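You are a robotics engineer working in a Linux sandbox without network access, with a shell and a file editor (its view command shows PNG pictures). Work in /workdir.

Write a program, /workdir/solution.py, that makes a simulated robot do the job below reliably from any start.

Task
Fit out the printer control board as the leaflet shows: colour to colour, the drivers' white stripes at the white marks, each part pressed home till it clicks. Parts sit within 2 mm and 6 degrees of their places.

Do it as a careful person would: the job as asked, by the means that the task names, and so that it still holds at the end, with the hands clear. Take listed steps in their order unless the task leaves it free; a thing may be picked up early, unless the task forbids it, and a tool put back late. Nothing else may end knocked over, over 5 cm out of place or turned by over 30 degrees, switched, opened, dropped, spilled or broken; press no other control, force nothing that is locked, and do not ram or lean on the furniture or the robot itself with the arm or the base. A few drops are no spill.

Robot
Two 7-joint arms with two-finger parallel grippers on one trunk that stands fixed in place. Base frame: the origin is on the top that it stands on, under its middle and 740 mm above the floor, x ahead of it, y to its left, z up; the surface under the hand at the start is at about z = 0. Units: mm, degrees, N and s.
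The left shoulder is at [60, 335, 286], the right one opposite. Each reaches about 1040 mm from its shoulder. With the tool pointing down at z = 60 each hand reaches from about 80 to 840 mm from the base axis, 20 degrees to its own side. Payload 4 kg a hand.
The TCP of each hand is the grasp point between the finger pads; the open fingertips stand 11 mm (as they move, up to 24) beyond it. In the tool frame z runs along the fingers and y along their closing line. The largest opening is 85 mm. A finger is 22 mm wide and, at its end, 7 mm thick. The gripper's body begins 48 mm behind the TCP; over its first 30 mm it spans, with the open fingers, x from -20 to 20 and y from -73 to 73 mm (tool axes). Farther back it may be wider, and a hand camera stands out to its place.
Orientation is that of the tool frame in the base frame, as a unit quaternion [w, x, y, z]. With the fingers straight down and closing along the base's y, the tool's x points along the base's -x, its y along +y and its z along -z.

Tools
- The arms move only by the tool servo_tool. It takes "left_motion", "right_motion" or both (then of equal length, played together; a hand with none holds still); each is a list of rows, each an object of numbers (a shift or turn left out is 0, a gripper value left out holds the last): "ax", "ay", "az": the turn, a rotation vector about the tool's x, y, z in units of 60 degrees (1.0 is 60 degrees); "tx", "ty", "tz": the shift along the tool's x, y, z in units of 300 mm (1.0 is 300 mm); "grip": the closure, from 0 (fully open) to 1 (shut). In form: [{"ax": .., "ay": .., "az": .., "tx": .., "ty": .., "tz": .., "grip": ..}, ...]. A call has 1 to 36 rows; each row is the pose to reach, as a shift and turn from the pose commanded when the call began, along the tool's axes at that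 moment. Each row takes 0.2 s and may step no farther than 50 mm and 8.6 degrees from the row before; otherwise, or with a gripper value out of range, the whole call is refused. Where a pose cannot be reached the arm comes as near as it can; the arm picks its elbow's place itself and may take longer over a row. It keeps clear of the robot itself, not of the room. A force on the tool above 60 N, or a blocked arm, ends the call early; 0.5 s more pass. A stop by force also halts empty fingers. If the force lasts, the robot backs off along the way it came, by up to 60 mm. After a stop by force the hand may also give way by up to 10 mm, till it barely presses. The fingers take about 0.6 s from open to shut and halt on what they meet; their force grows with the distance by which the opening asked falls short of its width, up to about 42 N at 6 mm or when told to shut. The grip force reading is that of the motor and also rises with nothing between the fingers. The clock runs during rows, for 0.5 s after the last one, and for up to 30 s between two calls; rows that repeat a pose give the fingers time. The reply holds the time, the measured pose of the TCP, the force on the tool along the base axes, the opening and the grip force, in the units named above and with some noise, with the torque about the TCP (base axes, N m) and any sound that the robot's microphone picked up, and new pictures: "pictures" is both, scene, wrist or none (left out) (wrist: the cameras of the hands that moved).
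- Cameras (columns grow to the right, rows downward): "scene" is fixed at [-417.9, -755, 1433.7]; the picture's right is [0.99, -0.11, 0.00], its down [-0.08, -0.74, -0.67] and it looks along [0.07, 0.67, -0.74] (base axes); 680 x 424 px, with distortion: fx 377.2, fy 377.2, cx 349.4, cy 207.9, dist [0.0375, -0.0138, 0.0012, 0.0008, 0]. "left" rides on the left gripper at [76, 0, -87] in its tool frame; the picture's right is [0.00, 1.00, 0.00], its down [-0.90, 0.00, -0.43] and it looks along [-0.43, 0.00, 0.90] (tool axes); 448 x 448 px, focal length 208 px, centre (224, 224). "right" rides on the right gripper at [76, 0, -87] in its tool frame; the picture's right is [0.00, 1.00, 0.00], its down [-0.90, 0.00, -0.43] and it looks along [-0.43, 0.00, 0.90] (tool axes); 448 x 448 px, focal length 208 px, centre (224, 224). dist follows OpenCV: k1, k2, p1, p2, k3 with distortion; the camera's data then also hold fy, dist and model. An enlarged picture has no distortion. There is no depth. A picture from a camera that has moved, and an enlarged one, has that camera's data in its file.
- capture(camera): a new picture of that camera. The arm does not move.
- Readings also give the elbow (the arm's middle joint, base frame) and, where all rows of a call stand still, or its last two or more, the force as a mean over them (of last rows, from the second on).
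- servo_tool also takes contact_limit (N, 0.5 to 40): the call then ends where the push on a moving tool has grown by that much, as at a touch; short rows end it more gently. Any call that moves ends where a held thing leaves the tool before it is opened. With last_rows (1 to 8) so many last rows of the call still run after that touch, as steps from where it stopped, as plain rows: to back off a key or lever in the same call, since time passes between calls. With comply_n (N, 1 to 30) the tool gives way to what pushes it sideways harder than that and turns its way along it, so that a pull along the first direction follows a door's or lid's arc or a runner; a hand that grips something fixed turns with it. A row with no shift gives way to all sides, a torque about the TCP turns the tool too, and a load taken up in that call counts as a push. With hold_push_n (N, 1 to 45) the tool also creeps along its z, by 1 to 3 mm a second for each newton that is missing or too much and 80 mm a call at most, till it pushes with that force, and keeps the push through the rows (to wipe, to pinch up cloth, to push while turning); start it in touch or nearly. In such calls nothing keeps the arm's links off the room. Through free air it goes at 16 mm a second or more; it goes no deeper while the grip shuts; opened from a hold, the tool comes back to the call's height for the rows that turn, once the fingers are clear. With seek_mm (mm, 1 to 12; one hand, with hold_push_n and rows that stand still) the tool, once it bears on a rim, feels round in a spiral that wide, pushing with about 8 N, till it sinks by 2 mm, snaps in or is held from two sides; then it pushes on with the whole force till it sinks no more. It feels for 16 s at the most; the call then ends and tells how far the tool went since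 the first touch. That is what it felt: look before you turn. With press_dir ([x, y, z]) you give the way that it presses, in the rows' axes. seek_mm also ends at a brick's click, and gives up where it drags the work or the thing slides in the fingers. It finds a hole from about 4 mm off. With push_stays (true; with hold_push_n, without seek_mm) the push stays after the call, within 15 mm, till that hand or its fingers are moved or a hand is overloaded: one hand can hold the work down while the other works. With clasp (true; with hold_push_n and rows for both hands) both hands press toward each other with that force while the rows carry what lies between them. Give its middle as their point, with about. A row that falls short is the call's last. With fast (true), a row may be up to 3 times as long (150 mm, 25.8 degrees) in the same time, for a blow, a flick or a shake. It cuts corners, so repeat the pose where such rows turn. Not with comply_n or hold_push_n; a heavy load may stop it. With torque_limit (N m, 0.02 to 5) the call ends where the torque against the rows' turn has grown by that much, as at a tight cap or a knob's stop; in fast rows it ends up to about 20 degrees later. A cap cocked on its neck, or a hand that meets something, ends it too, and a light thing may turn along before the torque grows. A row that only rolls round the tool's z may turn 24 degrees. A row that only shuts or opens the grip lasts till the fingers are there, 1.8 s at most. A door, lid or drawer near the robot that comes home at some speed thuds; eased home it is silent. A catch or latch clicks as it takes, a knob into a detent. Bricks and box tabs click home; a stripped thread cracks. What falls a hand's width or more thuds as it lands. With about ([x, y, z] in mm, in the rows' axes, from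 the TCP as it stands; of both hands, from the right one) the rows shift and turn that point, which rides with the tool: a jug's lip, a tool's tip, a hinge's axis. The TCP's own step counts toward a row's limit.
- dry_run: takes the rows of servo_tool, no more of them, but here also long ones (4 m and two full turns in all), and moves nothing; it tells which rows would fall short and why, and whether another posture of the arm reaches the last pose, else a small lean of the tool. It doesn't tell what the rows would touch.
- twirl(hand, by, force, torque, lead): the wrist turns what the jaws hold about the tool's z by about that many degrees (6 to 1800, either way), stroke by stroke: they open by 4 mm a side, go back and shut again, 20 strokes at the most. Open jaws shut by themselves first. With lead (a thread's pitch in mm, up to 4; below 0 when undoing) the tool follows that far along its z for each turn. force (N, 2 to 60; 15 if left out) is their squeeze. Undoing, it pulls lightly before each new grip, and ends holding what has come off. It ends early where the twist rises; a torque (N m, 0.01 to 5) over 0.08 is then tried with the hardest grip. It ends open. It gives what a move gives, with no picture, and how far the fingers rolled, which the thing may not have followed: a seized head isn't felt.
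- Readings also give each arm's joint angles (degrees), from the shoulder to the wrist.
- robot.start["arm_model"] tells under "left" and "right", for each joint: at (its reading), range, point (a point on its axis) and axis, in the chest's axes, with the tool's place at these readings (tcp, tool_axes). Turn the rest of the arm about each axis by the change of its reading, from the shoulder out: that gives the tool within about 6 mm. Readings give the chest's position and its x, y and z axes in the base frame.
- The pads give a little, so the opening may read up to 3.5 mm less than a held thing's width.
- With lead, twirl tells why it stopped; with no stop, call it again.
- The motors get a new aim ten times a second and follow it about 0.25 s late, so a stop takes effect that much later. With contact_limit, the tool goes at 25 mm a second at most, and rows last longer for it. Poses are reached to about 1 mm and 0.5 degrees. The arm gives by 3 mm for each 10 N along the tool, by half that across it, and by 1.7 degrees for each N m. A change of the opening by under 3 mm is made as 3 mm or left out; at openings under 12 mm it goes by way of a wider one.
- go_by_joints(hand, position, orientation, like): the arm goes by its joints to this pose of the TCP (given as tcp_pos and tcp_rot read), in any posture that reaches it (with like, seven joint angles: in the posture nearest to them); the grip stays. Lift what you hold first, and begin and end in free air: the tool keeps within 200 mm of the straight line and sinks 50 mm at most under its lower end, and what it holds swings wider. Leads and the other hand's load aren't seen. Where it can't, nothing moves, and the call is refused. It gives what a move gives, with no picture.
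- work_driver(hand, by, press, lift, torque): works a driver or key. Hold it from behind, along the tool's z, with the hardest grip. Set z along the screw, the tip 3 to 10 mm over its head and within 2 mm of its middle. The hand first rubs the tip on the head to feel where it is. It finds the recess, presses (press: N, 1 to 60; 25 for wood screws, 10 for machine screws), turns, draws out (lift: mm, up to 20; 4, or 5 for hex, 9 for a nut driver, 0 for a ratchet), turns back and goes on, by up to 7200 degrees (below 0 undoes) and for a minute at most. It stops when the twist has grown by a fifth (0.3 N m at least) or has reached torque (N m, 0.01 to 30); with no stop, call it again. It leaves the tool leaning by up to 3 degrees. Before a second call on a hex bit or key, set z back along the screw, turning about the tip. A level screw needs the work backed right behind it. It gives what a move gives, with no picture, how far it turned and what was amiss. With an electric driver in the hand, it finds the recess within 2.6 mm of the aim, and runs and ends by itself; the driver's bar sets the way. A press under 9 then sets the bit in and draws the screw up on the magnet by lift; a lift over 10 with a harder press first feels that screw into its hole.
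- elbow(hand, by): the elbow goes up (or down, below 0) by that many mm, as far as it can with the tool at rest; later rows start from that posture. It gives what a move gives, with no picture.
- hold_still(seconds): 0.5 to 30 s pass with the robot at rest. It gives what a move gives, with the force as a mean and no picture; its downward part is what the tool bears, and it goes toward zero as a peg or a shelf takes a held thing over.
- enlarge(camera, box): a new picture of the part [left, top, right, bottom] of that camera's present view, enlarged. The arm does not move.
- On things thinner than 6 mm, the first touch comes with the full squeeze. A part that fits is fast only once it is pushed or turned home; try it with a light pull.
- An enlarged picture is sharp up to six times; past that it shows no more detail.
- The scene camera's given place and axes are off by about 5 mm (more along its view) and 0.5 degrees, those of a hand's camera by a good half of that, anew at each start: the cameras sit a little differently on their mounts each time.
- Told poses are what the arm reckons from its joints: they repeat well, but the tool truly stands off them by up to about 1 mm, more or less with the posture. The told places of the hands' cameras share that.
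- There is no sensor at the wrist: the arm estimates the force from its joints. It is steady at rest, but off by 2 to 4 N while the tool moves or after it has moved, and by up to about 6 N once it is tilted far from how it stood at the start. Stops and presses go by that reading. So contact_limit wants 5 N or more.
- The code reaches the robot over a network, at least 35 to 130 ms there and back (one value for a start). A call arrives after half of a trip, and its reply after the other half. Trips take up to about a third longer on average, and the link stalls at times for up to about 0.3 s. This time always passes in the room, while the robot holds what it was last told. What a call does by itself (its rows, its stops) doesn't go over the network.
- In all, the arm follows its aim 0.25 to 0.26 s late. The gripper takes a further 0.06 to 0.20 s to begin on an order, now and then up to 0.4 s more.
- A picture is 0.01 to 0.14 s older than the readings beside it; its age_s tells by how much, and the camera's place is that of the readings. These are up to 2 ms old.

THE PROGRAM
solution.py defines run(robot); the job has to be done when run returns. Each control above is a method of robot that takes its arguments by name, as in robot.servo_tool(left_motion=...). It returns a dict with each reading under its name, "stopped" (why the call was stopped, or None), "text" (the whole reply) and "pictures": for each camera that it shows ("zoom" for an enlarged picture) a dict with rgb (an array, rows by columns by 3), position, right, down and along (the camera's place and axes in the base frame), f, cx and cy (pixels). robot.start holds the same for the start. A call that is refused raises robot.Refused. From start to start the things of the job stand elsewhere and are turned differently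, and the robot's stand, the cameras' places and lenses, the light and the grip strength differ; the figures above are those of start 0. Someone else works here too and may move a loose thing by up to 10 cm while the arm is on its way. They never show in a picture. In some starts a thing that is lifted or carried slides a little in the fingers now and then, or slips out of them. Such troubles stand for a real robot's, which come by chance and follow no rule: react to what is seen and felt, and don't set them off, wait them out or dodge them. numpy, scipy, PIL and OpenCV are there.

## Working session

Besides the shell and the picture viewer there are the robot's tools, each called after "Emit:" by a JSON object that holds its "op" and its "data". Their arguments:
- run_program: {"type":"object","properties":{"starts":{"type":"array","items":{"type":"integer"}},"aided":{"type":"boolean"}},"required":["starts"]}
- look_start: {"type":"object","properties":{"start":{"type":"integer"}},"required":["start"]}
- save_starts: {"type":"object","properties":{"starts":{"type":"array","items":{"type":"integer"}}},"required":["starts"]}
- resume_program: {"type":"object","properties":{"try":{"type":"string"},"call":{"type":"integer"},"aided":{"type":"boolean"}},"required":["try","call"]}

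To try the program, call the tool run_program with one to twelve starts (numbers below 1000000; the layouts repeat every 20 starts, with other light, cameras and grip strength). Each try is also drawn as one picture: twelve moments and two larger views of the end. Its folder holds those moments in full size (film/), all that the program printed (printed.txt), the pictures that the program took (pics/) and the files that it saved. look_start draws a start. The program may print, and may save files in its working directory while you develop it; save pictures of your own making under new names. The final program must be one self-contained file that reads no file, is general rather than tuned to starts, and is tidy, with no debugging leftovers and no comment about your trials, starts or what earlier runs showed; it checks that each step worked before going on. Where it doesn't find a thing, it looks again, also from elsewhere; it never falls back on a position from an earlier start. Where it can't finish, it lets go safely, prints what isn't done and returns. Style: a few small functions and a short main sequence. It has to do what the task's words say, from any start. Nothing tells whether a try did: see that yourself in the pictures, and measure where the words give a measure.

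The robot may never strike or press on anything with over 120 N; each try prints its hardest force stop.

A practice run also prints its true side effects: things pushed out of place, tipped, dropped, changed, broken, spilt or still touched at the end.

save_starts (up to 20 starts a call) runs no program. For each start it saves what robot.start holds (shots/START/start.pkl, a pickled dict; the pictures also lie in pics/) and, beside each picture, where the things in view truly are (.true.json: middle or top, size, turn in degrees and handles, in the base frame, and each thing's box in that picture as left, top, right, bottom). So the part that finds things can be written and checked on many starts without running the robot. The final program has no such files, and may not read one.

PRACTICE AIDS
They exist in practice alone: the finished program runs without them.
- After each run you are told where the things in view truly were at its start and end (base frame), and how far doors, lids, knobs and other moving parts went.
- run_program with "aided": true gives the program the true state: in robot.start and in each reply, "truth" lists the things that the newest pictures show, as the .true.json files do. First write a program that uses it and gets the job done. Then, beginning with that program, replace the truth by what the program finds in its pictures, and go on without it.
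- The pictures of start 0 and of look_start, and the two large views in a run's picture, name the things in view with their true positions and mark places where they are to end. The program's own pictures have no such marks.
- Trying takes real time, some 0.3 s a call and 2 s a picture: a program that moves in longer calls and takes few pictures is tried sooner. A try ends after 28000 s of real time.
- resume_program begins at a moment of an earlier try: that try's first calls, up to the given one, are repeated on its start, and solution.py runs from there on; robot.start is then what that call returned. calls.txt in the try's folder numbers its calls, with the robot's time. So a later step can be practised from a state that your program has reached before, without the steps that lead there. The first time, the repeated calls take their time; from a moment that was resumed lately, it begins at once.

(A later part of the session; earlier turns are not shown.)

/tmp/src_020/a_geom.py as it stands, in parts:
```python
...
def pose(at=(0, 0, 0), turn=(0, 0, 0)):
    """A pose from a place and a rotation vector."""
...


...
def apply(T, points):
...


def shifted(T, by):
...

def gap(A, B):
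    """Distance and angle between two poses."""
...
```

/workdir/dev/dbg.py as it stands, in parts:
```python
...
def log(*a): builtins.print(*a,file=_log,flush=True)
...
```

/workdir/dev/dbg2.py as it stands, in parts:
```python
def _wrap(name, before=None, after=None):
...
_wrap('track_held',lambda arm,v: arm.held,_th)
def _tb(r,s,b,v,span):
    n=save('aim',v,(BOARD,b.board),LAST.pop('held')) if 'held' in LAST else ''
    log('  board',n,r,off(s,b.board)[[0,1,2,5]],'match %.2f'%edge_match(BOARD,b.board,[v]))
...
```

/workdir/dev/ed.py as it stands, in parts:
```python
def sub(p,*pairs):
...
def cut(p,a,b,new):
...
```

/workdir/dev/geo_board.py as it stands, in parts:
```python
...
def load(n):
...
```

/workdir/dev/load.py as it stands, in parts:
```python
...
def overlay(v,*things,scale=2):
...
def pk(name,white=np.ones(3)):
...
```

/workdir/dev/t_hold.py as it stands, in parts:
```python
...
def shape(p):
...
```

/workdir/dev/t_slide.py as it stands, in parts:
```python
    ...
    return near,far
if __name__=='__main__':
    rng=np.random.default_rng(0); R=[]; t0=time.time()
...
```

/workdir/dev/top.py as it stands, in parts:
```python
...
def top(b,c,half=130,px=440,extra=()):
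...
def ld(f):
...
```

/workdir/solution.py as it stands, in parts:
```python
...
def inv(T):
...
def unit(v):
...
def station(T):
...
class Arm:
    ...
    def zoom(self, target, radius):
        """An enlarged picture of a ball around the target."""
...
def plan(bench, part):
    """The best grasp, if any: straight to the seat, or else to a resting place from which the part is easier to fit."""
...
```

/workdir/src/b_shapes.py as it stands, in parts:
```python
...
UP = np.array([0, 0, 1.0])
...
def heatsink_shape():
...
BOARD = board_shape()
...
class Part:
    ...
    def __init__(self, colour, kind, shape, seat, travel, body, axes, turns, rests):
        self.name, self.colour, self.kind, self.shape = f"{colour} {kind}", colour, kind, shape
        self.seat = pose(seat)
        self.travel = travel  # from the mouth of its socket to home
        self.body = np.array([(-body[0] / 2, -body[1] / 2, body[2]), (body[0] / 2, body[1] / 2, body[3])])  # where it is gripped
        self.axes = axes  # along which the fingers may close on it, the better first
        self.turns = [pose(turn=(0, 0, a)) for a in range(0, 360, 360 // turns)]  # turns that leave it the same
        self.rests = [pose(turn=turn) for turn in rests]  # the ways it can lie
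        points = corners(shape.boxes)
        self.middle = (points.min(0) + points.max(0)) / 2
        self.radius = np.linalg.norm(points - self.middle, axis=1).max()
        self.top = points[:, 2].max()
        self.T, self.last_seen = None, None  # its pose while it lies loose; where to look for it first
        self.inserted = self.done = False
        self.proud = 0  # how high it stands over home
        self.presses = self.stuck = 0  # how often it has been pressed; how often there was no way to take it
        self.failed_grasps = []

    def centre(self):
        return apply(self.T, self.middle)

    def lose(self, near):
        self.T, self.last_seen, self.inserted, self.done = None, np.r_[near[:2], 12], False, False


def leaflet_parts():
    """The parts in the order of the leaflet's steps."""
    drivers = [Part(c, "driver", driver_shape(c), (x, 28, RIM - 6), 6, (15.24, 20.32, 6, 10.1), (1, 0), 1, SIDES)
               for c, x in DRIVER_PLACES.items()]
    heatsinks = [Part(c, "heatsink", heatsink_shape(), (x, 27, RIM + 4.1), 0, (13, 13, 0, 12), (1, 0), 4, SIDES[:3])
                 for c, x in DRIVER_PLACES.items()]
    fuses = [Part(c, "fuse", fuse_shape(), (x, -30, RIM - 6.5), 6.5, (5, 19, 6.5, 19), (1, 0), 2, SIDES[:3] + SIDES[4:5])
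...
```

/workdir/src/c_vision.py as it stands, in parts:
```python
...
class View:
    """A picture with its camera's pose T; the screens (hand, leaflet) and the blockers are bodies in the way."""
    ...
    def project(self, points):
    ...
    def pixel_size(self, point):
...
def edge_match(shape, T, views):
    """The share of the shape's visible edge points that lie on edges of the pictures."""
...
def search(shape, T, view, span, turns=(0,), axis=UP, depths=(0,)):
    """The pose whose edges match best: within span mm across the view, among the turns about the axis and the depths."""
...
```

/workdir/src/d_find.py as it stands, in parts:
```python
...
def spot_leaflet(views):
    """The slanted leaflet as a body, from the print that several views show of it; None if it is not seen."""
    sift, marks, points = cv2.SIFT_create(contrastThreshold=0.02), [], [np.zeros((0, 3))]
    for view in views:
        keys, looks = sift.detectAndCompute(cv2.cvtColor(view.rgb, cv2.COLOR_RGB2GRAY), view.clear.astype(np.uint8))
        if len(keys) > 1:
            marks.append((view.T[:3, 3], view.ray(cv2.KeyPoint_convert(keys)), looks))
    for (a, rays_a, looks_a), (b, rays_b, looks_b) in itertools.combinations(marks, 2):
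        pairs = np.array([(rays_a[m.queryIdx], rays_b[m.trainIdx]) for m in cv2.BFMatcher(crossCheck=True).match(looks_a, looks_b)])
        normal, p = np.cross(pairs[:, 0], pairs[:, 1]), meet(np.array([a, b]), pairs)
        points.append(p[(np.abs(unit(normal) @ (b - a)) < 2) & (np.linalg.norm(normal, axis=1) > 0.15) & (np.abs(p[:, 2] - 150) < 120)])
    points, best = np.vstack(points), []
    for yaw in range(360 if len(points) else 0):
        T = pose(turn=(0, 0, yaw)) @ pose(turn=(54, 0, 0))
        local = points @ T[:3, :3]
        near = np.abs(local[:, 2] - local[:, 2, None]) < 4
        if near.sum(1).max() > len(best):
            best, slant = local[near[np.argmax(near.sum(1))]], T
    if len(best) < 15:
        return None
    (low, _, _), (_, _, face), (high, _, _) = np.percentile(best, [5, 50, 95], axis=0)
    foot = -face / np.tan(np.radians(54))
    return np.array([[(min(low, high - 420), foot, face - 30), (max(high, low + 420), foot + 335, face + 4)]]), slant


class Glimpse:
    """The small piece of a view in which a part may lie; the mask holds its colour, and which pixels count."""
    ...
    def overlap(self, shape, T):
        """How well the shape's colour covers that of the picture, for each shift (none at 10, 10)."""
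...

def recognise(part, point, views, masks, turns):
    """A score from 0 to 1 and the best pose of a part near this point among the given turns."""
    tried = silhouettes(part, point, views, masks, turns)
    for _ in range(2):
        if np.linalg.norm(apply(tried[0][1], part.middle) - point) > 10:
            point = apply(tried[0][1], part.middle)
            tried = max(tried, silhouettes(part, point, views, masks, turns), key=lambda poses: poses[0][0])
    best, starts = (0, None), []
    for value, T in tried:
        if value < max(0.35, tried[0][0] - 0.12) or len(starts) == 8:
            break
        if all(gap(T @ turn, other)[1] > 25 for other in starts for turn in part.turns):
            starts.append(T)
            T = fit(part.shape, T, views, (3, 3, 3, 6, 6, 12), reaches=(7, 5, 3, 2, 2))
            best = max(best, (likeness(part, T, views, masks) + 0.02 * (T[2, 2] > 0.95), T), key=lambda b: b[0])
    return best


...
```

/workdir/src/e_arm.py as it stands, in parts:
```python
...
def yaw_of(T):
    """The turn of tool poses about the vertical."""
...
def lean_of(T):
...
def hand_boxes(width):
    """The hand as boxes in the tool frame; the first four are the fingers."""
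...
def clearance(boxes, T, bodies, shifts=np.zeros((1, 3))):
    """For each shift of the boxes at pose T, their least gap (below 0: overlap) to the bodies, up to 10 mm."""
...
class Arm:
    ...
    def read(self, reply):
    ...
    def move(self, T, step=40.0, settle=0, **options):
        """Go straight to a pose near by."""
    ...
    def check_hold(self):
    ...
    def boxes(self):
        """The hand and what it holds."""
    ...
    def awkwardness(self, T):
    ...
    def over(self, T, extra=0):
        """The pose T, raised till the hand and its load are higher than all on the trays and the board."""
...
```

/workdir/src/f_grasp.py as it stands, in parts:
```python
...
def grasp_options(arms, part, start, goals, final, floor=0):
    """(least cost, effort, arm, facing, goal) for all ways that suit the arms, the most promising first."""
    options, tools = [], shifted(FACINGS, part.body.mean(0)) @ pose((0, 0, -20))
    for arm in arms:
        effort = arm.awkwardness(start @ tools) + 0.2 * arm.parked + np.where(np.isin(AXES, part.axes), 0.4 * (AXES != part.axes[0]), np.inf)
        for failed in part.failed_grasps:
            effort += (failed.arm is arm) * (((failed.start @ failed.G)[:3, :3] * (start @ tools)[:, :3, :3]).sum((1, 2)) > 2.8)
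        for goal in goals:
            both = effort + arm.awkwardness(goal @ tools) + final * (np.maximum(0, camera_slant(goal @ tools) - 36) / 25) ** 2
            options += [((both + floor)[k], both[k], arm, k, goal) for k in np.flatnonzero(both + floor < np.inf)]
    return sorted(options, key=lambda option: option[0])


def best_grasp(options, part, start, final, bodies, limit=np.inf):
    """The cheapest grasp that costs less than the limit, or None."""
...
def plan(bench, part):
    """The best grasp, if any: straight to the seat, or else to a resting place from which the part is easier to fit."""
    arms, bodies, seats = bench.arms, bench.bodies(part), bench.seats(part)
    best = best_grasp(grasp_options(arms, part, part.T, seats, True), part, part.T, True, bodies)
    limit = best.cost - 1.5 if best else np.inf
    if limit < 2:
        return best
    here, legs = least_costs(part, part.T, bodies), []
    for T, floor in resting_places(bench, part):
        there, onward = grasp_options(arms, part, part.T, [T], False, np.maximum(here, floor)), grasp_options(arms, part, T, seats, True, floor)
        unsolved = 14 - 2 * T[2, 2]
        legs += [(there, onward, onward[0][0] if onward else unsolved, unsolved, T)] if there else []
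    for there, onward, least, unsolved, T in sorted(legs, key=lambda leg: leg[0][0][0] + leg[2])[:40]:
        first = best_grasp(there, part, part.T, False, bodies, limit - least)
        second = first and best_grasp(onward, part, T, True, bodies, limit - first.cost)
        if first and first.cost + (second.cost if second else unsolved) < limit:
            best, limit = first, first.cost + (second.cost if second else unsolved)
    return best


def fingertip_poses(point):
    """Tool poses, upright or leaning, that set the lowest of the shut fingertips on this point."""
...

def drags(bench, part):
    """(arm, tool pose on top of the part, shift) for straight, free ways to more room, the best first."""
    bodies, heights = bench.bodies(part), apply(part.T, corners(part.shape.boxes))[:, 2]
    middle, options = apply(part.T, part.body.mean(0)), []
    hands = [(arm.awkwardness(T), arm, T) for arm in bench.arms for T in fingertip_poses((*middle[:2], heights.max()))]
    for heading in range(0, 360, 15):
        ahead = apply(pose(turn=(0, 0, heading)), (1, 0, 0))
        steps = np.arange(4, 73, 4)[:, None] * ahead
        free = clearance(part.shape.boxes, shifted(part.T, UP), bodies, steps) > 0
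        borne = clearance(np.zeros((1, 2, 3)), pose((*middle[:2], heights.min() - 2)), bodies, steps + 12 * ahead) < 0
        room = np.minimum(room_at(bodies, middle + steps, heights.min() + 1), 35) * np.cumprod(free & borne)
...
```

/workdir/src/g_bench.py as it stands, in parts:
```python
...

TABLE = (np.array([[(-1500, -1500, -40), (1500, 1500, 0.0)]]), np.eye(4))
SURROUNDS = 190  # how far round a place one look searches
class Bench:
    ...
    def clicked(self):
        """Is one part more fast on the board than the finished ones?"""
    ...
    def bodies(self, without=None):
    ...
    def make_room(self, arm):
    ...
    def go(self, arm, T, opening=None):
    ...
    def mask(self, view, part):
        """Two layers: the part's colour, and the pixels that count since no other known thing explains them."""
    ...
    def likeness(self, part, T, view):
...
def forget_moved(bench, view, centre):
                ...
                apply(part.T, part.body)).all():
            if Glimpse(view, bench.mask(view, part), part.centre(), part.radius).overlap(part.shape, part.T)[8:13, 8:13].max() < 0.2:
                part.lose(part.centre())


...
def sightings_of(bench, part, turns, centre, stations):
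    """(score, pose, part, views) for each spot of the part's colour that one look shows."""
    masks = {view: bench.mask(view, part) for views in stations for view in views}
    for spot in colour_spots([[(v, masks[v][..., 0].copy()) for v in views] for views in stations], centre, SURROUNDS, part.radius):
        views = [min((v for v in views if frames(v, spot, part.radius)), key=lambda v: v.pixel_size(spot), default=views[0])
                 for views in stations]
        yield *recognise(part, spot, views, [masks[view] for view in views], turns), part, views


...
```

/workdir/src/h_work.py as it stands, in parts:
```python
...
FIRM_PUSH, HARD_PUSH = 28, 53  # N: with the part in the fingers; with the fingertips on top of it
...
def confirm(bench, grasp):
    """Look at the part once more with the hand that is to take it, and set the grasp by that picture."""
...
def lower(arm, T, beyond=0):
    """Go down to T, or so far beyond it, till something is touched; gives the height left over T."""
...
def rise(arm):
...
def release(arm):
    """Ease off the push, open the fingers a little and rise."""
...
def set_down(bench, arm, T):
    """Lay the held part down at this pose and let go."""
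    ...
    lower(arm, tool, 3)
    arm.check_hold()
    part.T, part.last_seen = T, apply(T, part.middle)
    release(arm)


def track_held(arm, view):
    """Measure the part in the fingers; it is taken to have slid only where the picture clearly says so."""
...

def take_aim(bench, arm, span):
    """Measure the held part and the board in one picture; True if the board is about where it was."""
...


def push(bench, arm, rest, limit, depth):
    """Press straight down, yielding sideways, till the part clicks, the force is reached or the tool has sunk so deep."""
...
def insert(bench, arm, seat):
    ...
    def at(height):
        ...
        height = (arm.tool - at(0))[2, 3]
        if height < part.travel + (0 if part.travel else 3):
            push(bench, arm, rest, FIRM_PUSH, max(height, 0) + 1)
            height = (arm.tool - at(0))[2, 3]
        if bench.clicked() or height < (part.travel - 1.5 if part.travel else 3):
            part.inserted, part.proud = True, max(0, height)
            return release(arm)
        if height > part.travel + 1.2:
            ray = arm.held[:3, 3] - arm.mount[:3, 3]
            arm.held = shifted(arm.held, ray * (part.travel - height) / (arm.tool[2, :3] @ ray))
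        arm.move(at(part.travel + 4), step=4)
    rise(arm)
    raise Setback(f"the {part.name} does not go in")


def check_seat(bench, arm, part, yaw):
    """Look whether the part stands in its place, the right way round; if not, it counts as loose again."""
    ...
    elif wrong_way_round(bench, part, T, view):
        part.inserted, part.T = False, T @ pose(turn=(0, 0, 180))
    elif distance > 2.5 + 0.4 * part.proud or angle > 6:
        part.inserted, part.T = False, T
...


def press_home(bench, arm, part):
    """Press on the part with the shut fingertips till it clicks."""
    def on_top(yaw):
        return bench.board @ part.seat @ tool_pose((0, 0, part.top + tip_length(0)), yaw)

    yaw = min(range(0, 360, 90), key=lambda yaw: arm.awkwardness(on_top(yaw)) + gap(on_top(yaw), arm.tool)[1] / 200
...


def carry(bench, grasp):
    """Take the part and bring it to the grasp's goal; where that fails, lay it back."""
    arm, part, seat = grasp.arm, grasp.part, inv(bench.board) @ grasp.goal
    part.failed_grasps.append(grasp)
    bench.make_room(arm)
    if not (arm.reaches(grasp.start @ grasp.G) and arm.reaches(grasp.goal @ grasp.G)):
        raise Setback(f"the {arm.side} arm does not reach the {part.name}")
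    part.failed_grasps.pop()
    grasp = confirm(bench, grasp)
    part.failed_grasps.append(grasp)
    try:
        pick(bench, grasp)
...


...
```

```bash
cd /workdir && cp -r src /tmp/src_021 && cat > /tmp/e1.py <<'E'
exec(open('/workdir/dev/ed.py').read())
sub('b_shapes.py',
("""        self.presses = self.stuck = 0  # how often it has been pressed; how often there was no way to take it
        self.failed_grasps = []
""","""        self.presses = self.stuck = 0  # how often it has been pressed; how often there was no way to take it
        self.doubtful = False  # it may lie askew, so it is to be laid down and looked at afresh
        self.failures = []  # arms and tool poses with which it could not be handled
"""),
("""    def lose(self, near):
        self.T, self.last_seen, self.inserted, self.done = None, np.r_[near[:2], 12], False, False
""","""    def lose(self, near):
        self.T, self.last_seen, self.inserted, self.doubtful = None, np.r_[near[:2], 12], False, False

    def unseat(self, T):
        self.T, self.inserted, self.doubtful = T, False, True

    def failures_like(self, arm, T):
        \"\"\"How often this arm has failed at the part with the tool turned about as in these poses.\"\"\"
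        return sum((other is arm) * ((P[:3, :3] * T[..., :3, :3]).sum((-1, -2)) > 2.8) for other, P in self.failures)
"""))
sub('f_grasp.py',
("""        for failed in part.failed_grasps:
            effort += (failed.arm is arm) * (((failed.start @ failed.G)[:3, :3] * (start @ tools)[:, :3, :3]).sum((1, 2)) > 2.8)
""","""        effort += part.failures_like(arm, start @ tools)
"""),
("""    best = best_grasp(grasp_options(arms, part, part.T, seats, True), part, part.T, True, bodies)
    limit = best.cost - 1.5 if best else np.inf
""","""    best = best_grasp(grasp_options(arms, part, part.T, seats, True), part, part.T, True, bodies)
    limit = best.cost - 1.5 if best and not part.doubtful else np.inf
"""),
("""def drags(bench, part):""","""def presses(bench, part):
    \"\"\"(arm, tool pose in the board's frame) for pressing on the part in its seat, the handiest first.\"\"\"
    def effort(option):
        arm, T = option[0], bench.board @ option[1]
        cramped = clearance(hand_boxes(0), T, bench.bodies(part))[0] < 1.5
        return arm.awkwardness(T) + part.failures_like(arm, T) + arm.parked + lean_of(T) / 8 + gap(T, arm.tool)[1] / 200 + 9 * cramped

    return sorted(itertools.product(bench.arms, fingertip_poses(apply(part.seat, part.top * UP))), key=effort)


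def drags(bench, part):"""))
sub('d_find.py',
("foot + 335, face + 4)","foot + 335, face + 14)"),
('''def recognise(part, point, views, masks, turns):
    """A score from 0 to 1 and the best pose of a part near this point among the given turns."""''',
'''def recognise(part, point, views, masks, turns, floors):
    """A score from 0 to 1 and the best pose of a part near this point among the given turns, not sunk into the floors."""'''),
("""            best = max(best, (likeness(part, T, views, masks) + 0.02 * (T[2, 2] > 0.95), T), key=lambda b: b[0])
""","""            sunk = max(0, -2 - clearance(part.shape.boxes, T, floors)[0])
            best = max(best, (likeness(part, T, views, masks) + 0.02 * (T[2, 2] > 0.95) - 0.03 * sunk, T), key=lambda b: b[0])
"""))
sub('g_bench.py',
("(-1500, -1500, -40)","(-1500, -1500, -400)"),
("""    masks = {view: bench.mask(view, part) for views in stations for view in views}
""","""    masks = {view: bench.mask(view, part) for views in stations for view in views}
    floors = [TABLE, (BOARD.boxes[:2], bench.board)] + [(shape.boxes[:1], T) for shape, T in bench.trays]
"""),
("[masks[view] for view in views], turns), part, views","[masks[view] for view in views], turns, floors), part, views"),
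("""            if Glimpse(view, bench.mask(view, part), part.centre(), part.radius).overlap(part.shape, part.T)[8:13, 8:13].max() < 0.2:
                part.lose(part.centre())
""","""            cover = Glimpse(view, bench.mask(view, part), part.centre(), part.radius).overlap(part.shape, part.T)[8:13, 8:13].max()
            if cover < 0.2 and edge_match(part.shape, search(part.shape, part.T, view, 4), [view]) < 0.45:
                part.lose(part.centre())
"""))
sub('h_work.py',
("""    part.T, part.last_seen = T, apply(T, part.middle)
    release(arm)
""","""    part.T, part.last_seen = T, apply(T, part.middle)
    if part.doubtful:
        part.lose(part.last_seen)
    release(arm)
"""),
("""        if bench.clicked() or height < (part.travel - 1.5 if part.travel else 3):
            part.inserted, part.proud = True, max(0, height)
            return release(arm)
""","""        if bench.clicked() or -4 < height < (part.travel - 2.2 if part.travel else 3):
            part.inserted, part.proud = True, max(0, height)
            return release(arm)
        if height < 0:
            break
"""),
("""        part.inserted, part.T = False, T
    if not""","""        part.unseat(T)
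    if not"""),
("""    part.failed_grasps.append(grasp)
    bench.make_room(arm)""","""    part.failures.append((arm, grasp.start @ grasp.G))
    bench.make_room(arm)"""),
("""    part.failed_grasps.pop()
    grasp = confirm(bench, grasp)
    part.failed_grasps.append(grasp)
    try:""","""    grasp = confirm(bench, grasp)
    try:"""),
("part.failed_grasps.pop()","part.failures.pop()"),
("""                arm.check_hold()
                set_down(""","""                arm.check_hold()
                arm.grasp.part.doubtful = True
                set_down("""),
("""        press_home(bench, arm, part)
        part.presses += 1
        if not bench.clicked() and part.presses % 2 == 0:
            part.inserted, part.T = False, shifted(bench.board @ part.seat, part.proud * UP)
""","""        press_home(bench, part)
        part.presses += 1
        if not bench.clicked() and part.presses % 2 == 0:
            part.unseat(shifted(bench.board @ part.seat, part.proud * UP))
"""))
cut('h_work.py','def press_home','def carry','''def press_home(bench, part):
    """Press on the part with the shut fingertips till it clicks."""
    arm, on_top = presses(bench, part)[0]
    part.failures.append((arm, bench.board @ on_top))
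    check_seat(bench, arm, part, yaw_of(bench.board @ on_top))
    T = bench.board @ on_top
    bench.go(arm, arm.over(T), 0)
    rest = arm.force
    if lower(arm, shifted(T, (part.proud + 3) * UP), part.proud + 5) < 1.5:
        push(bench, arm, rest, HARD_PUSH, part.proud + 5)
    part.proud = np.clip((arm.tool - T)[2, 3], 0, part.travel + 2)
    arm.move(shifted(T, 15 * UP), step=6)
    rise(arm)


''')
E
python3 /tmp/e1.py; grep -n "failed_grasps" -r src dev/*.py | cut -c1-100; grep -h "push 28" runs/02[01]*/log.txt | grep -v clicked | sed 's/.* to \(\S*\) .*/\1/' | sort -n | head -12 | tr '\n' ' '
grep -B9 -A3 "missed" runs/021_start12/log.txt | cut -c1-150; for s in 1 6; do grep -B16 -A3 "heatsink is not in its place" runs/021_start$s/log.txt | grep -v "tray\|swing" | cut -c1-130; done
```

```text
-6.5 -2.8 -2.4 -2.4 -0.8 -0.7 -0.6 -0.5 -0.5 -0.5 -0.3 -0.3   push 53 from 0.7 [-1. -1.  7.] to -0.5 [-1. -4. 26.] clicked w 0.0
  board  True [ 0.1  0.1 -0.2  0. ] match 0.70
  way round 025_way_yellow_driver False 0.53 0.48
== red heatsink t 393.4 real 888
 plan right final cost 0.77 axis 1 open+10 touch 0 start [ 252.  328.   35. -131.    0.    5.] goal [237.  43.  55.  -2.   0.   5.] 0s
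  locate 026_loc_red_heatsink [-0.4  0.2  0.   0.   0.   0.1] match 0.67 like 0.77 
        TRUE [0.2 0.5 0. ] yaw 139 tilt 0/0
  tray [0.5 0.1 0. ]
  lower 0.5 [-0.4 -0.2] 
SETBACK the fingers missed the red heatsink t 409.6
 plan right final cost 1.38 axis 1 open+10 touch 0 start [253. 329.  35.  49.   0.   0.] goal [235.  43.  54.  -2.   0.   0.] 2s
  locate 027_loc_red_heatsink [ 8.4  5.6  0.   0.   0.  -6.8] match 0.04 like 0.16 
        TRUE [ 94.9 -38.4   0. ] yaw 138 tilt 0/0
--
  way round 051_way_green_terminal_block False 0.23 0.22
== orange terminal block t 827.1 real 1523
 plan left  REST  cost 1.96 axis 0 open+10 touch 1 start [ 229. -174.   41.  133.    0.    0.] goal [ 364.  187.   41. -150.    0.    0.] 32s
  swing right [ -8. 250. 450. 180.] True [ 50.  27. -18. 121.  15.  34.   9.]
  swing left [-72. 480. 260. 205.] True [-41.  -8.   1.  87.   0. 100.   0.]
  locate 052_loc_orange_terminal_block [ 3.8  0.  -3.3  0.  -0.7  0. ] match 0.67 like 0.73 twin 0.64
        TRUE [-0.4  1.   0.5] yaw -138 tilt 90/90
  tray [ 0.6 -0.9  0.1]
  lower 6.9 [0.2 0.7] stop
SETBACK the fingers missed the orange terminal block t 868.2
 plan left  REST  cost 1.34 axis 0 open+10 touch 1 start [ 234. -185.   33.  -48.    0.    0.] goal [366. 193.  33. 120.   0.   0.] 18s
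  locate 053_loc_orange_terminal_block [0.1 0.  0.9 0.  0.1 0. ] match 0.66 like 0.79 twin 0.71
        TRUE [ 0.3 -0.6  0.5] yaw -138 tilt 90/90
        TRUE [-0.5 -0.1  1.1] yaw 95 tilt 0/0
  board 037_aim True [ 0.1 -0.1 -0.1  0. ] match 0.71
  lower 0.6 [0.1 0.1] stop
  held [0. 0. 0.] [0. 0. 0.] match 0.17 w 12.7
        TRUE [0.1 0.4 2.9] yaw 95 tilt 0/0
  board 038_aim True [0.1 0.  0.2 0. ] match 0.71
  push 11 from 4.8 [ 0.  0. -6.] to 4.5 [-2. -0. 11.]  w 12.7
  lower -0.3 [-1.   0.1] 
  held [0. 0. 0.] [0. 0. 0.] match 0.15 w 12.7
        TRUE [ 3.1 -0.5 -0.8] yaw 95 tilt 0/0
  board 039_aim True [-0.1  0.   0.  -0.1] match 0.67
  push 14 from 0.5 [-0. -1.  0.] to -0.8 [-2. -1. 15.]  w 12.7
  push 28 from -0.8 [-2. -1. 15.] to -2.4 [-1. -1. 24.]  w 12.7
  board  True [-0.2  0.1 -0.1  0.1] match 0.74
  locate 040_loc_blue_heatsink [ 3.5  0.8  0.   0.   0.  -0.5] match 0.62 like 0.52 
        TRUE [-0.5  0.2 -0.3] yaw 94 tilt 0/0
SETBACK the blue heatsink is not in its place t 629.4
 plan right final cost 0.26 axis 1 open+10 touch 0 start [ 331. -188.   54.  -86.    0.    0.] goal [ 330. -185.   54.  -85.    0.
  locate 041_loc_blue_heatsink [ 0.3  0.2  0.   0.   0.  -0.1] match 0.53 like 0.73 
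        TRUE [-0.7  0.5 -0.3] yaw 94 tilt 0/0
        TRUE [-2.3  0.1  3.3] yaw -90 tilt 1/0
  board 037_aim True [-0.1 -0.1  0.1  0. ] match 0.68
  lower 0.7 [ 0.  -0.4] 
  held [-0.1 -0.1 -0.1] [0.1 0.  0. ] match 0.35 w 12.9
        TRUE [-1.7 -0.3  3.1] yaw -90 tilt 1/0
  board 038_aim True [ 0.1  0.  -0.1  0. ] match 0.60
  push 11 from 4.9 [ 0.  1. -5.] to 4.7 [-0.  1. 12.]  w 12.9
  lower 0.7 [-0.4  0.1] 
  held [0. 0. 0.] [0.  0.1 0. ] match 0.32 w 12.9
        TRUE [ 1.5  0.2 -1.1] yaw -90 tilt 1/1
  board 039_aim True [-0.3  0.   0.1  0. ] match 0.65
  push 14 from -0.9 [ 0. -1.  1.] to -1.1 [-2.  0. 15.]  w 12.9
  push 28 from -1.1 [-2.  0. 15.] to -2.4 [-1.  2. 26.]  w 12.9
  board  True [ 0.1  0.  -0.1  0. ] match 0.65
  locate 040_loc_yellow_heatsink [2.8 0.  0.  0.  0.  0.2] match 0.60 like 0.51 
        TRUE [ 0.3  0.  -0.2] yaw -90 tilt 0/0
SETBACK the yellow heatsink is not in its place t 640.1
 plan left  final cost 0.26 axis 1 open+10 touch 0 start [322. -15.  54.  90.   0.   0.] goal [322. -12.  54.  90.   0.   0.] 9s
  locate 041_loc_yellow_heatsink [-3.5 -0.1  0.   0.   0.   0.2] match 0.43 like 0.53 
        TRUE [ 0.3 -3.5 -0.2] yaw -90 tilt 0/0
  lower 0.1 [ 0.1 -0.2] 
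  picked w 12.9 of 13.0
  held [ 0.  -0.1  0. ] [ 0.  -0.1  0. ] match 0.31 w 12.9
        TRUE [ 2.7 -0.2 -0.6] yaw -90 tilt 0/0
  board 042_aim True [-0.2  0.3 -0.1  0. ] match 0.63
  lower 0.0 [-0.1 -0. ] 
  held [-0.2 -0.1 -0.2] [ 0.   0.  -0.1] match 0.32 w 12.9
        TRUE [3.2 0.  0.4] yaw -90 tilt 0/0
  board 043_aim True [ 0.2 -0.1  0.2  0. ] match 0.61
  push 11 from 0.1 [-1. -0.  3.] to 0.0 [-1.  1. 11.]  w 12.9
  push 28 from 0.0 [-1.  1. 11.] to -0.5 [-1.  2. 29.]  w 12.9
  board  True [ 0.1 -0.1 -0.3  0. ] match 0.68
  locate 044_loc_yellow_heatsink [3.8 0.7 0.  0.  0.  0.1] match 0.61 like 0.51 
        TRUE [-0.5  0.1 -0.1] yaw -90 tilt 0/0
SETBACK the yellow heatsink is not in its place t 685.5
 plan left  final cost 0.26 axis 1 open+10 touch 0 start [322. -16.  54.  90.   0.   0.] goal [322. -12.  54.  90.   0.   0.] 11s
  locate 045_loc_yellow_heatsink [-0.2 -0.1  0.   0.   0.   0.1] match 0.49 like 0.53 
        TRUE [-0.4 -0.1 -0.1] yaw -90 tilt 0/0
```

```bash
cd /workdir && python3 - <<'E'
import cv2,numpy as np
fs=['runs/021_start1/037_aim','runs/021_start1/038_aim','runs/021_start6/037_aim','runs/021_start6/041_loc_yellow_heatsink','runs/021_start6/042_aim','runs/021_start6/040_loc_yellow_heatsink']
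exec(open('dev/load.py').read())
ims=[]
for f in fs:
    v=pk(f+'.pkl'); T=v.things[1] if 'aim' in f else v.things[0]
    im=overlay(v,(heatsink_shape(),T),scale=3); u=(v.project(apply(T,(0,0,6)))*3).astype(int); h=int(17/v.pixel_size(T[:3,3])*3)
    im=np.pad(im,((400,400),(400,400),(0,0)))[u[1]+400-h:u[1]+400+h,u[0]+400-h:u[0]+400+h]
    ims.append(cv2.resize(im,(400,400),interpolation=cv2.INTER_AREA))
cv2.imwrite('dev/m.png',np.vstack([np.hstack(ims[:3]),np.hstack(ims[3:])]))
E
```

```text
(no output)
```

View /workdir/dev/m.png

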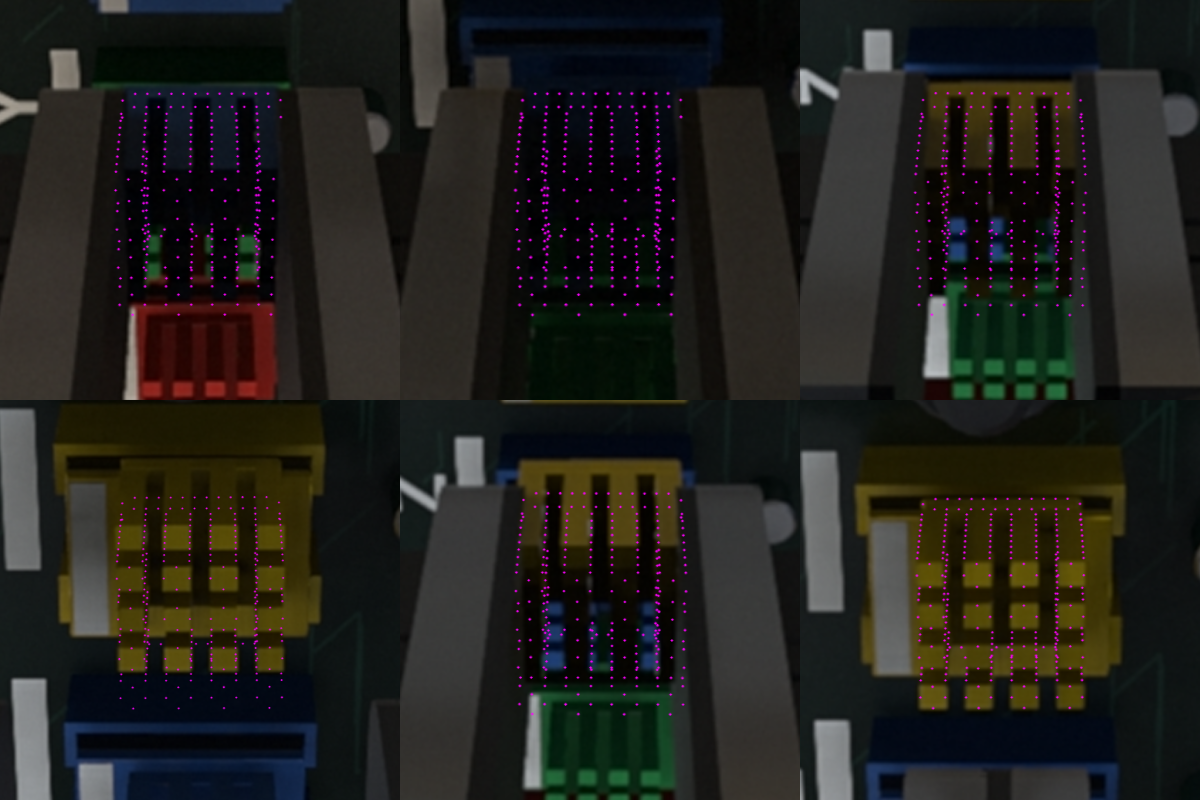

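```bash
cd /workdir && ls -t dev/t_slide*; cat $(ls -t dev/t_slide* | head -1)
```

```text
dev/t_slide3.py
dev/t_slide2.py
dev/t_slide.py
exec(open('dev/t_slide.py').read().split("if __name__")[0])
def track(shape,mid,tool,held,view,lim=1.6,pen=0.01,rot=2,margin=0.1):
    T=tool@held; c=apply(T,mid)
    ray,across=unit(c-view.T[:3,3]),tool[:3,1]
    axes=np.linalg.qr(np.c_[across,ray,np.cross(across,ray)])[0]
    def best(slides,pen=0):
        tried=sorted(((edge_match(shape,tool@slid(s,a)@held,[view])-pen*(((s-3.5)/1.5)**2+(a/3.5)**2),s,a) for s,a in slides),reverse=True)
        out=[]
        for m,s,a in tried[:3]:
            T=fit(shape,tool@slid(s,a)@held,[view],(0.5,0.3,1,rot,0.7,0.7),axes=axes,reaches=(3,2,2))
            out.append((edge_match(shape,T,[view])-pen*(((s-3.5)/1.5)**2+(a/3.5)**2),T))
        return max(out,key=lambda t:t[0])
    near=best([(0,0)]); far=best([(s,0) for s in np.arange(-3,9.1,0.33)])
    if far[0]<near[0]+margin: return near
    if (apply(far[1],mid)-c)@tool[:3,2]<lim: return far
    return best(itertools.product(np.arange(1,7.1,1),range(-8,9)),pen)
C=list(cases())
for kw in (dict(),dict(pen=0.03),dict(pen=0.06),dict(pen=0.03,lim=1)):
    rng=np.random.default_rng(0); R=[]; t0=time.time()
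    for f,v,p,e,T,err in C:
        if p.kind=='heatsink' and e['truth']['tilt']>3: continue
        tool=e['tool']; m,T1=track(p.shape,p.middle,tool,inv(tool)@T,v,**kw)
        te=lambda T: np.linalg.norm((np.array(e['truth']['centre'])-apply(T,p.middle))[:2])
        s,a=rng.uniform(2,5),rng.normal(0,3.)
        m2,T2=track(p.shape,p.middle,tool,inv(slid(s,a))@inv(tool)@T1,v,**kw)
        R.append((p.kind,te(T),te(T1),np.linalg.norm((T2-T1)[:2,3]),abs((T2-T1)[2,3])))
        if te(T1)>te(T)+0.5 or 'start5' in f and np.abs(err).max()>1.5: print('   ',f[5:-8],p.name,err.round(1),((np.array(e['truth']['centre'])-apply(T1,p.middle))@tool[:3,:3]).round(1))
    A=np.array([r[1:] for r in R]); K=np.array([r[0] for r in R]); print(kw,'%.0fs'%(time.time()-t0),'mean err %.2f -> %.2f; >1.3: %d -> %d'%(*A[:,:2].mean(0),*(A[:,:2]>1.3).sum(0)),' slid:',' '.join('%s %d/%d/%d'%(k[:4],(A[K==k,2]>1).sum(),(A[K==k,2]>2).sum(),(K==k).sum()) for k in sorted(set(K))),'dz %.1f'%A[:,3].mean())
```

```bash
cd /workdir && cat > dev/t_held.py <<'E'
exec(open('dev/load.py').read())
cv2.setNumThreads(1)
P={p.name:p for p in leaflet_parts()}
def cases(pat):
    for f in sorted(glob.glob(pat)):
        d=pickle.load(open(f,'rb')); e=d.get('extra')
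        if e and e.get('truth') and 'screens' in d: yield f,d,e
class A: pass
def trk(d,e,held,gain):
    v=View(dict(rgb=d['rgb'],f=d['f'],cx=d['c'][0]+.5,cy=d['c'][1]+.5),d['T'],d['white'],d['screens']); p=P[e['name']]
    if gain: v.soft=gain(v,p,e['tool']@held).astype(np.float32)
    a=A(); a.grasp=A(); a.grasp.part=p; a.tool=e['tool']; a.held=held; track_held(a,v); return a.held,edge_match(p.shape,a.tool@a.held,[v])
G={'none':None,'sqrt':lambda v,p,T:np.sqrt(v.soft+4)*18,'log':lambda v,p,T:np.log(v.soft+15)*90}
if __name__=='__main__':
  C=[c for c in cases('runs/02[01]*/*_aim.pkl') if sys.argv[1] in c[2]['name']][::int(sys.argv[2])]
  for name,g in G.items():
    rng=np.random.default_rng(0); R=[]
    for f,d,e in C:
        p=P[e['name']]; tool=e['tool']; c=np.array(e['truth']['centre']); T=d['things'][1]
        err=lambda h: np.linalg.norm((c-apply(tool@h,p.middle))[:2])
        h1,m=trk(d,e,e['prior'],g)
        good=err(h1)<1 and abs((c-apply(tool@h1,p.middle))[2])<1
        h2,_=trk(d,e,pose((0,0,-rng.uniform(2,4)),(0,rng.normal(0,2),0))@h1,g) if good else (h1,0)
        R.append((err(h1),abs((c-apply(tool@h1,p.middle))[2]),m,good,np.linalg.norm((tool@(h2-h1))[:2,3]),abs((tool@(h2-h1))[2,3])))
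    R=np.array(R); S=R[R[:,3]>0]
    print(name,len(R),'xy %.2f >1.3: %d >2: %d; z>1.5: %d; match %.2f p5 %.2f'%(R[:,0].mean(),(R[:,0]>1.3).sum(),(R[:,0]>2).sum(),(R[:,1]>1.5).sum(),R[:,2].mean(),np.percentile(R[:,2],5)),'| slid xy>1: %d >2: %d z>1.5: %d of %d'%((S[:,4]>1).sum(),(S[:,4]>2).sum(),(S[:,5]>1.5).sum(),len(S)),flush=True)
E
nproc; (timeout 550 python3 dev/t_held.py heatsink 2 > /tmp/h1.txt & timeout 550 python3 dev/t_held.py fuse 1 > /tmp/h2.txt & timeout 550 python3 dev/t_held.py driver 2 > /tmp/h3.txt & timeout 550 python3 dev/t_held.py radio 1 > /tmp/h4.txt; wait); tail /tmp/h[1-4].txt
```

```text
2
==> /tmp/h1.txt <==
none 36 xy 0.68 >1.3: 3 >2: 2; z>1.5: 1; match 0.39 p5 0.23 | slid xy>1: 7 >2: 0 z>1.5: 26 of 30
sqrt 36 xy 0.66 >1.3: 3 >2: 2; z>1.5: 2; match 0.55 p5 0.40 | slid xy>1: 6 >2: 0 z>1.5: 17 of 30
log 36 xy 0.67 >1.3: 3 >2: 2; z>1.5: 2; match 0.58 p5 0.41 | slid xy>1: 6 >2: 0 z>1.5: 18 of 30

==> /tmp/h2.txt <==
none 36 xy 0.62 >1.3: 2 >2: 1; z>1.5: 5; match 0.56 p5 0.41 | slid xy>1: 3 >2: 1 z>1.5: 4 of 20
sqrt 36 xy 0.63 >1.3: 2 >2: 2; z>1.5: 4; match 0.63 p5 0.48 | slid xy>1: 1 >2: 1 z>1.5: 3 of 18
log 36 xy 0.65 >1.3: 2 >2: 2; z>1.5: 5; match 0.67 p5 0.47 | slid xy>1: 1 >2: 0 z>1.5: 3 of 20

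==> /tmp/h3.txt <==
none 32 xy 0.56 >1.3: 1 >2: 0; z>1.5: 0; match 0.71 p5 0.59 | slid xy>1: 1 >2: 0 z>1.5: 0 of 29
sqrt 32 xy 0.57 >1.3: 1 >2: 0; z>1.5: 0; match 0.71 p5 0.58 | slid xy>1: 1 >2: 0 z>1.5: 0 of 29
log 32 xy 0.57 >1.3: 1 >2: 0; z>1.5: 0; match 0.70 p5 0.54 | slid xy>1: 1 >2: 0 z>1.5: 1 of 29

==> /tmp/h4.txt <==
none 26 xy 0.99 >1.3: 7 >2: 3; z>1.5: 0; match 0.48 p5 0.20 | slid xy>1: 2 >2: 0 z>1.5: 0 of 12
sqrt 26 xy 1.01 >1.3: 6 >2: 3; z>1.5: 1; match 0.57 p5 0.44 | slid xy>1: 1 >2: 0 z>1.5: 0 of 13
log 26 xy 0.99 >1.3: 8 >2: 2; z>1.5: 1; match 0.59 p5 0.45 | slid xy>1: 1 >2: 0 z>1.5: 0 of 13
```

```bash
cd /workdir && cat > /tmp/e2.py <<'E'
exec(open('/workdir/dev/ed.py').read())
sub('h_work.py',
("""def take_aim(bench, arm, span):""",'''def hang_lower(arm, by):
    """The held part was felt to hang so much lower than believed; of such poses take the one that suits a picture."""
    part, ahead = arm.grasp.part, unit(np.cross(arm.tool[:3, 1], UP))
    T = arm.tool @ pose((0, 0, -by / arm.tool[2, 2])) @ arm.held
    view = arm.zoom(apply(T, part.middle), max(48, 1.2 * part.radius))
    x = max(np.arange(-4, 4.1, 0.25), key=lambda x: edge_match(part.shape, shifted(T, x * ahead), [view]) - abs(x) / 40)
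    arm.held = inv(arm.tool) @ shifted(T, x * ahead)


def take_aim(bench, arm, span):'''),
("""        if height > part.travel + 1.2:
            ray = arm.held[:3, 3] - arm.mount[:3, 3]
            arm.held = shifted(arm.held, ray * (part.travel - height) / (arm.tool[2, :3] @ ray))
        arm.move(at(part.travel + 4), step=4)
""","""        arm.move(at(height + 4), step=4)
        if height > part.travel + 1.2:
            hang_lower(arm, min(height - max(part.travel, 1.5), 6))
"""),
("if height < part.travel + (0 if part.travel else 3):","if height < max(part.travel, 3):"))
sub('/workdir/dev/dbg2.py',("def _tb(","_wrap('hang_lower',lambda arm,by: arm.held,lambda r,s,arm,by: log('  HANG %.1f'%by,(arm.held-s)[:3,3].round(1)))\ndef _tb("))
E
python3 /tmp/e2.py && ./build.sh dev/dbg.py dev/dbg2.py dev/dbg3.py && python3 -m pyflakes solution.py 2>/dev/null | head; cat > /tmp/t.py <<'E'
exec(open('dev/top.py').read().split("if __name__")[0])
b,p=ld('runs/021_start3/state_09.pkl'); b.arms[0].parked=True
t=time.time()
for a,P in presses(b,p)[:4]: print(a.side,station(b.board@P).round(),a.awkwardness(b.board@P))
print(time.time()-t)
for n in (0,4,9,10,12,13):
    b,p=ld('runs/021_start3/state_%02d.pkl'%n); p.unseat(shifted(b.board@p.seat,3*UP)); t=time.time(); g=plan(b,p)
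    print(p.name,g.final,round(g.cost,2),station(g.start@g.G).round(),station(g.goal@g.G).round(),g.goal[2,:3].round(1),'%.0fs'%(time.time()-t))
E
python3 /tmp/t.py; python3 dev/t_look.py runs/021_start3 runs/021_start11
```

```text
left [ 233. -239.   60.  118.    0.   -0.    0.] 5.270448500448094e-10
left [ 233. -239.   60.  -32.   -0.    0.    0.] 0.4321529660374613
left [ 233. -239.   60. -122.   -0.   -0.   -0.] 5.270448500448094e-10
left [ 233. -239.   60.  -62.   -0.    0.    0.] 0.35690910962860456
0.2632606029510498
red driver False 0.18 [ 293. -169.   49.   88.    0.   -0.    0.] [328. -36.  36. 180.   0.  -0.   0.] [0. 0. 1.] 45s
red heatsink False 0.18 [ 292. -169.   56.   88.    0.   -0.    0.] [328. -36.  33. 180.   0.  -0.   0.] [0. 0. 1.] 24s
blue fuse False 2.59 [ 249. -240.   49.  178.   -0.  -45.   -0.] [335.   5.  34. -30.  -0.  45.   0.] [0. 1. 0.] 57s
green terminal block False 0.0 [ 236. -145.   50.   -2.    0.    0.   -0.] [318.  14.  40.  90.   0.  -0.  -0.] [0. 0. 1.] 21s
purple radio module False 0.57 [ 232. -271.   47.  -92.   -0.   -5.   -0.] [317.  14.  35.  -0.   0.  -5.   0.] [0. 0. 1.] 22s
teal fan bridge False 0.04 [ 291. -212.   68.   88.    0.    0.   -0.] [319.  14.  32. 180.   0.  -0.   0.] [0. 0. 1.] 10s
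runs/021_start3 59s
   teal fan bridge [ 381.87 -500.55   14.  ] [382.0, -501.0, 14.0] tilt 0 0 [np.float64(0.67)]
runs/021_start11 89s
```

```bash
cd /workdir && grep -n "hang_lower\|doubtful\|def presses\|sunk" solution.py | cut -c1-140; python3 -c "import ast;ast.parse(open('solution.py').read())"; ls runs | tail -3
```

```text
240:        self.doubtful = False  # it may lie askew, so it is to be laid down and looked at afresh
247:        self.T, self.last_seen, self.inserted, self.doubtful = None, np.r_[near[:2], 12], False, False
250:        self.T, self.inserted, self.doubtful = T, False, True
607:    """A score from 0 to 1 and the best pose of a part near this point among the given turns, not sunk into the floors."""
620:            sunk = max(0, -2 - clearance(part.shape.boxes, T, floors)[0])
621:            best = max(best, (likeness(part, T, views, masks) + 0.02 * (T[2, 2] > 0.95) - 0.03 * sunk, T), key=lambda b: b[0])
1065:    limit = best.cost - 1.5 if best and not part.doubtful else np.inf
1087:def presses(bench, part):
1521:    if part.doubtful:
1546:def hang_lower(arm, by):
1565:    """Press straight down, yielding sideways, till the part clicks, the force is reached or the tool has sunk so deep."""
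1622:            hang_lower(arm, min(height - max(part.travel, 1.5), 6))
1684:                arm.grasp.part.doubtful = True
1837:_wrap('hang_lower',lambda arm,by: arm.held,lambda r,s,arm,by: log('  HANG %.1f'%by,(arm.held-s)[:3,3].round(1)))
021_start5
021_start6
021_start8
```

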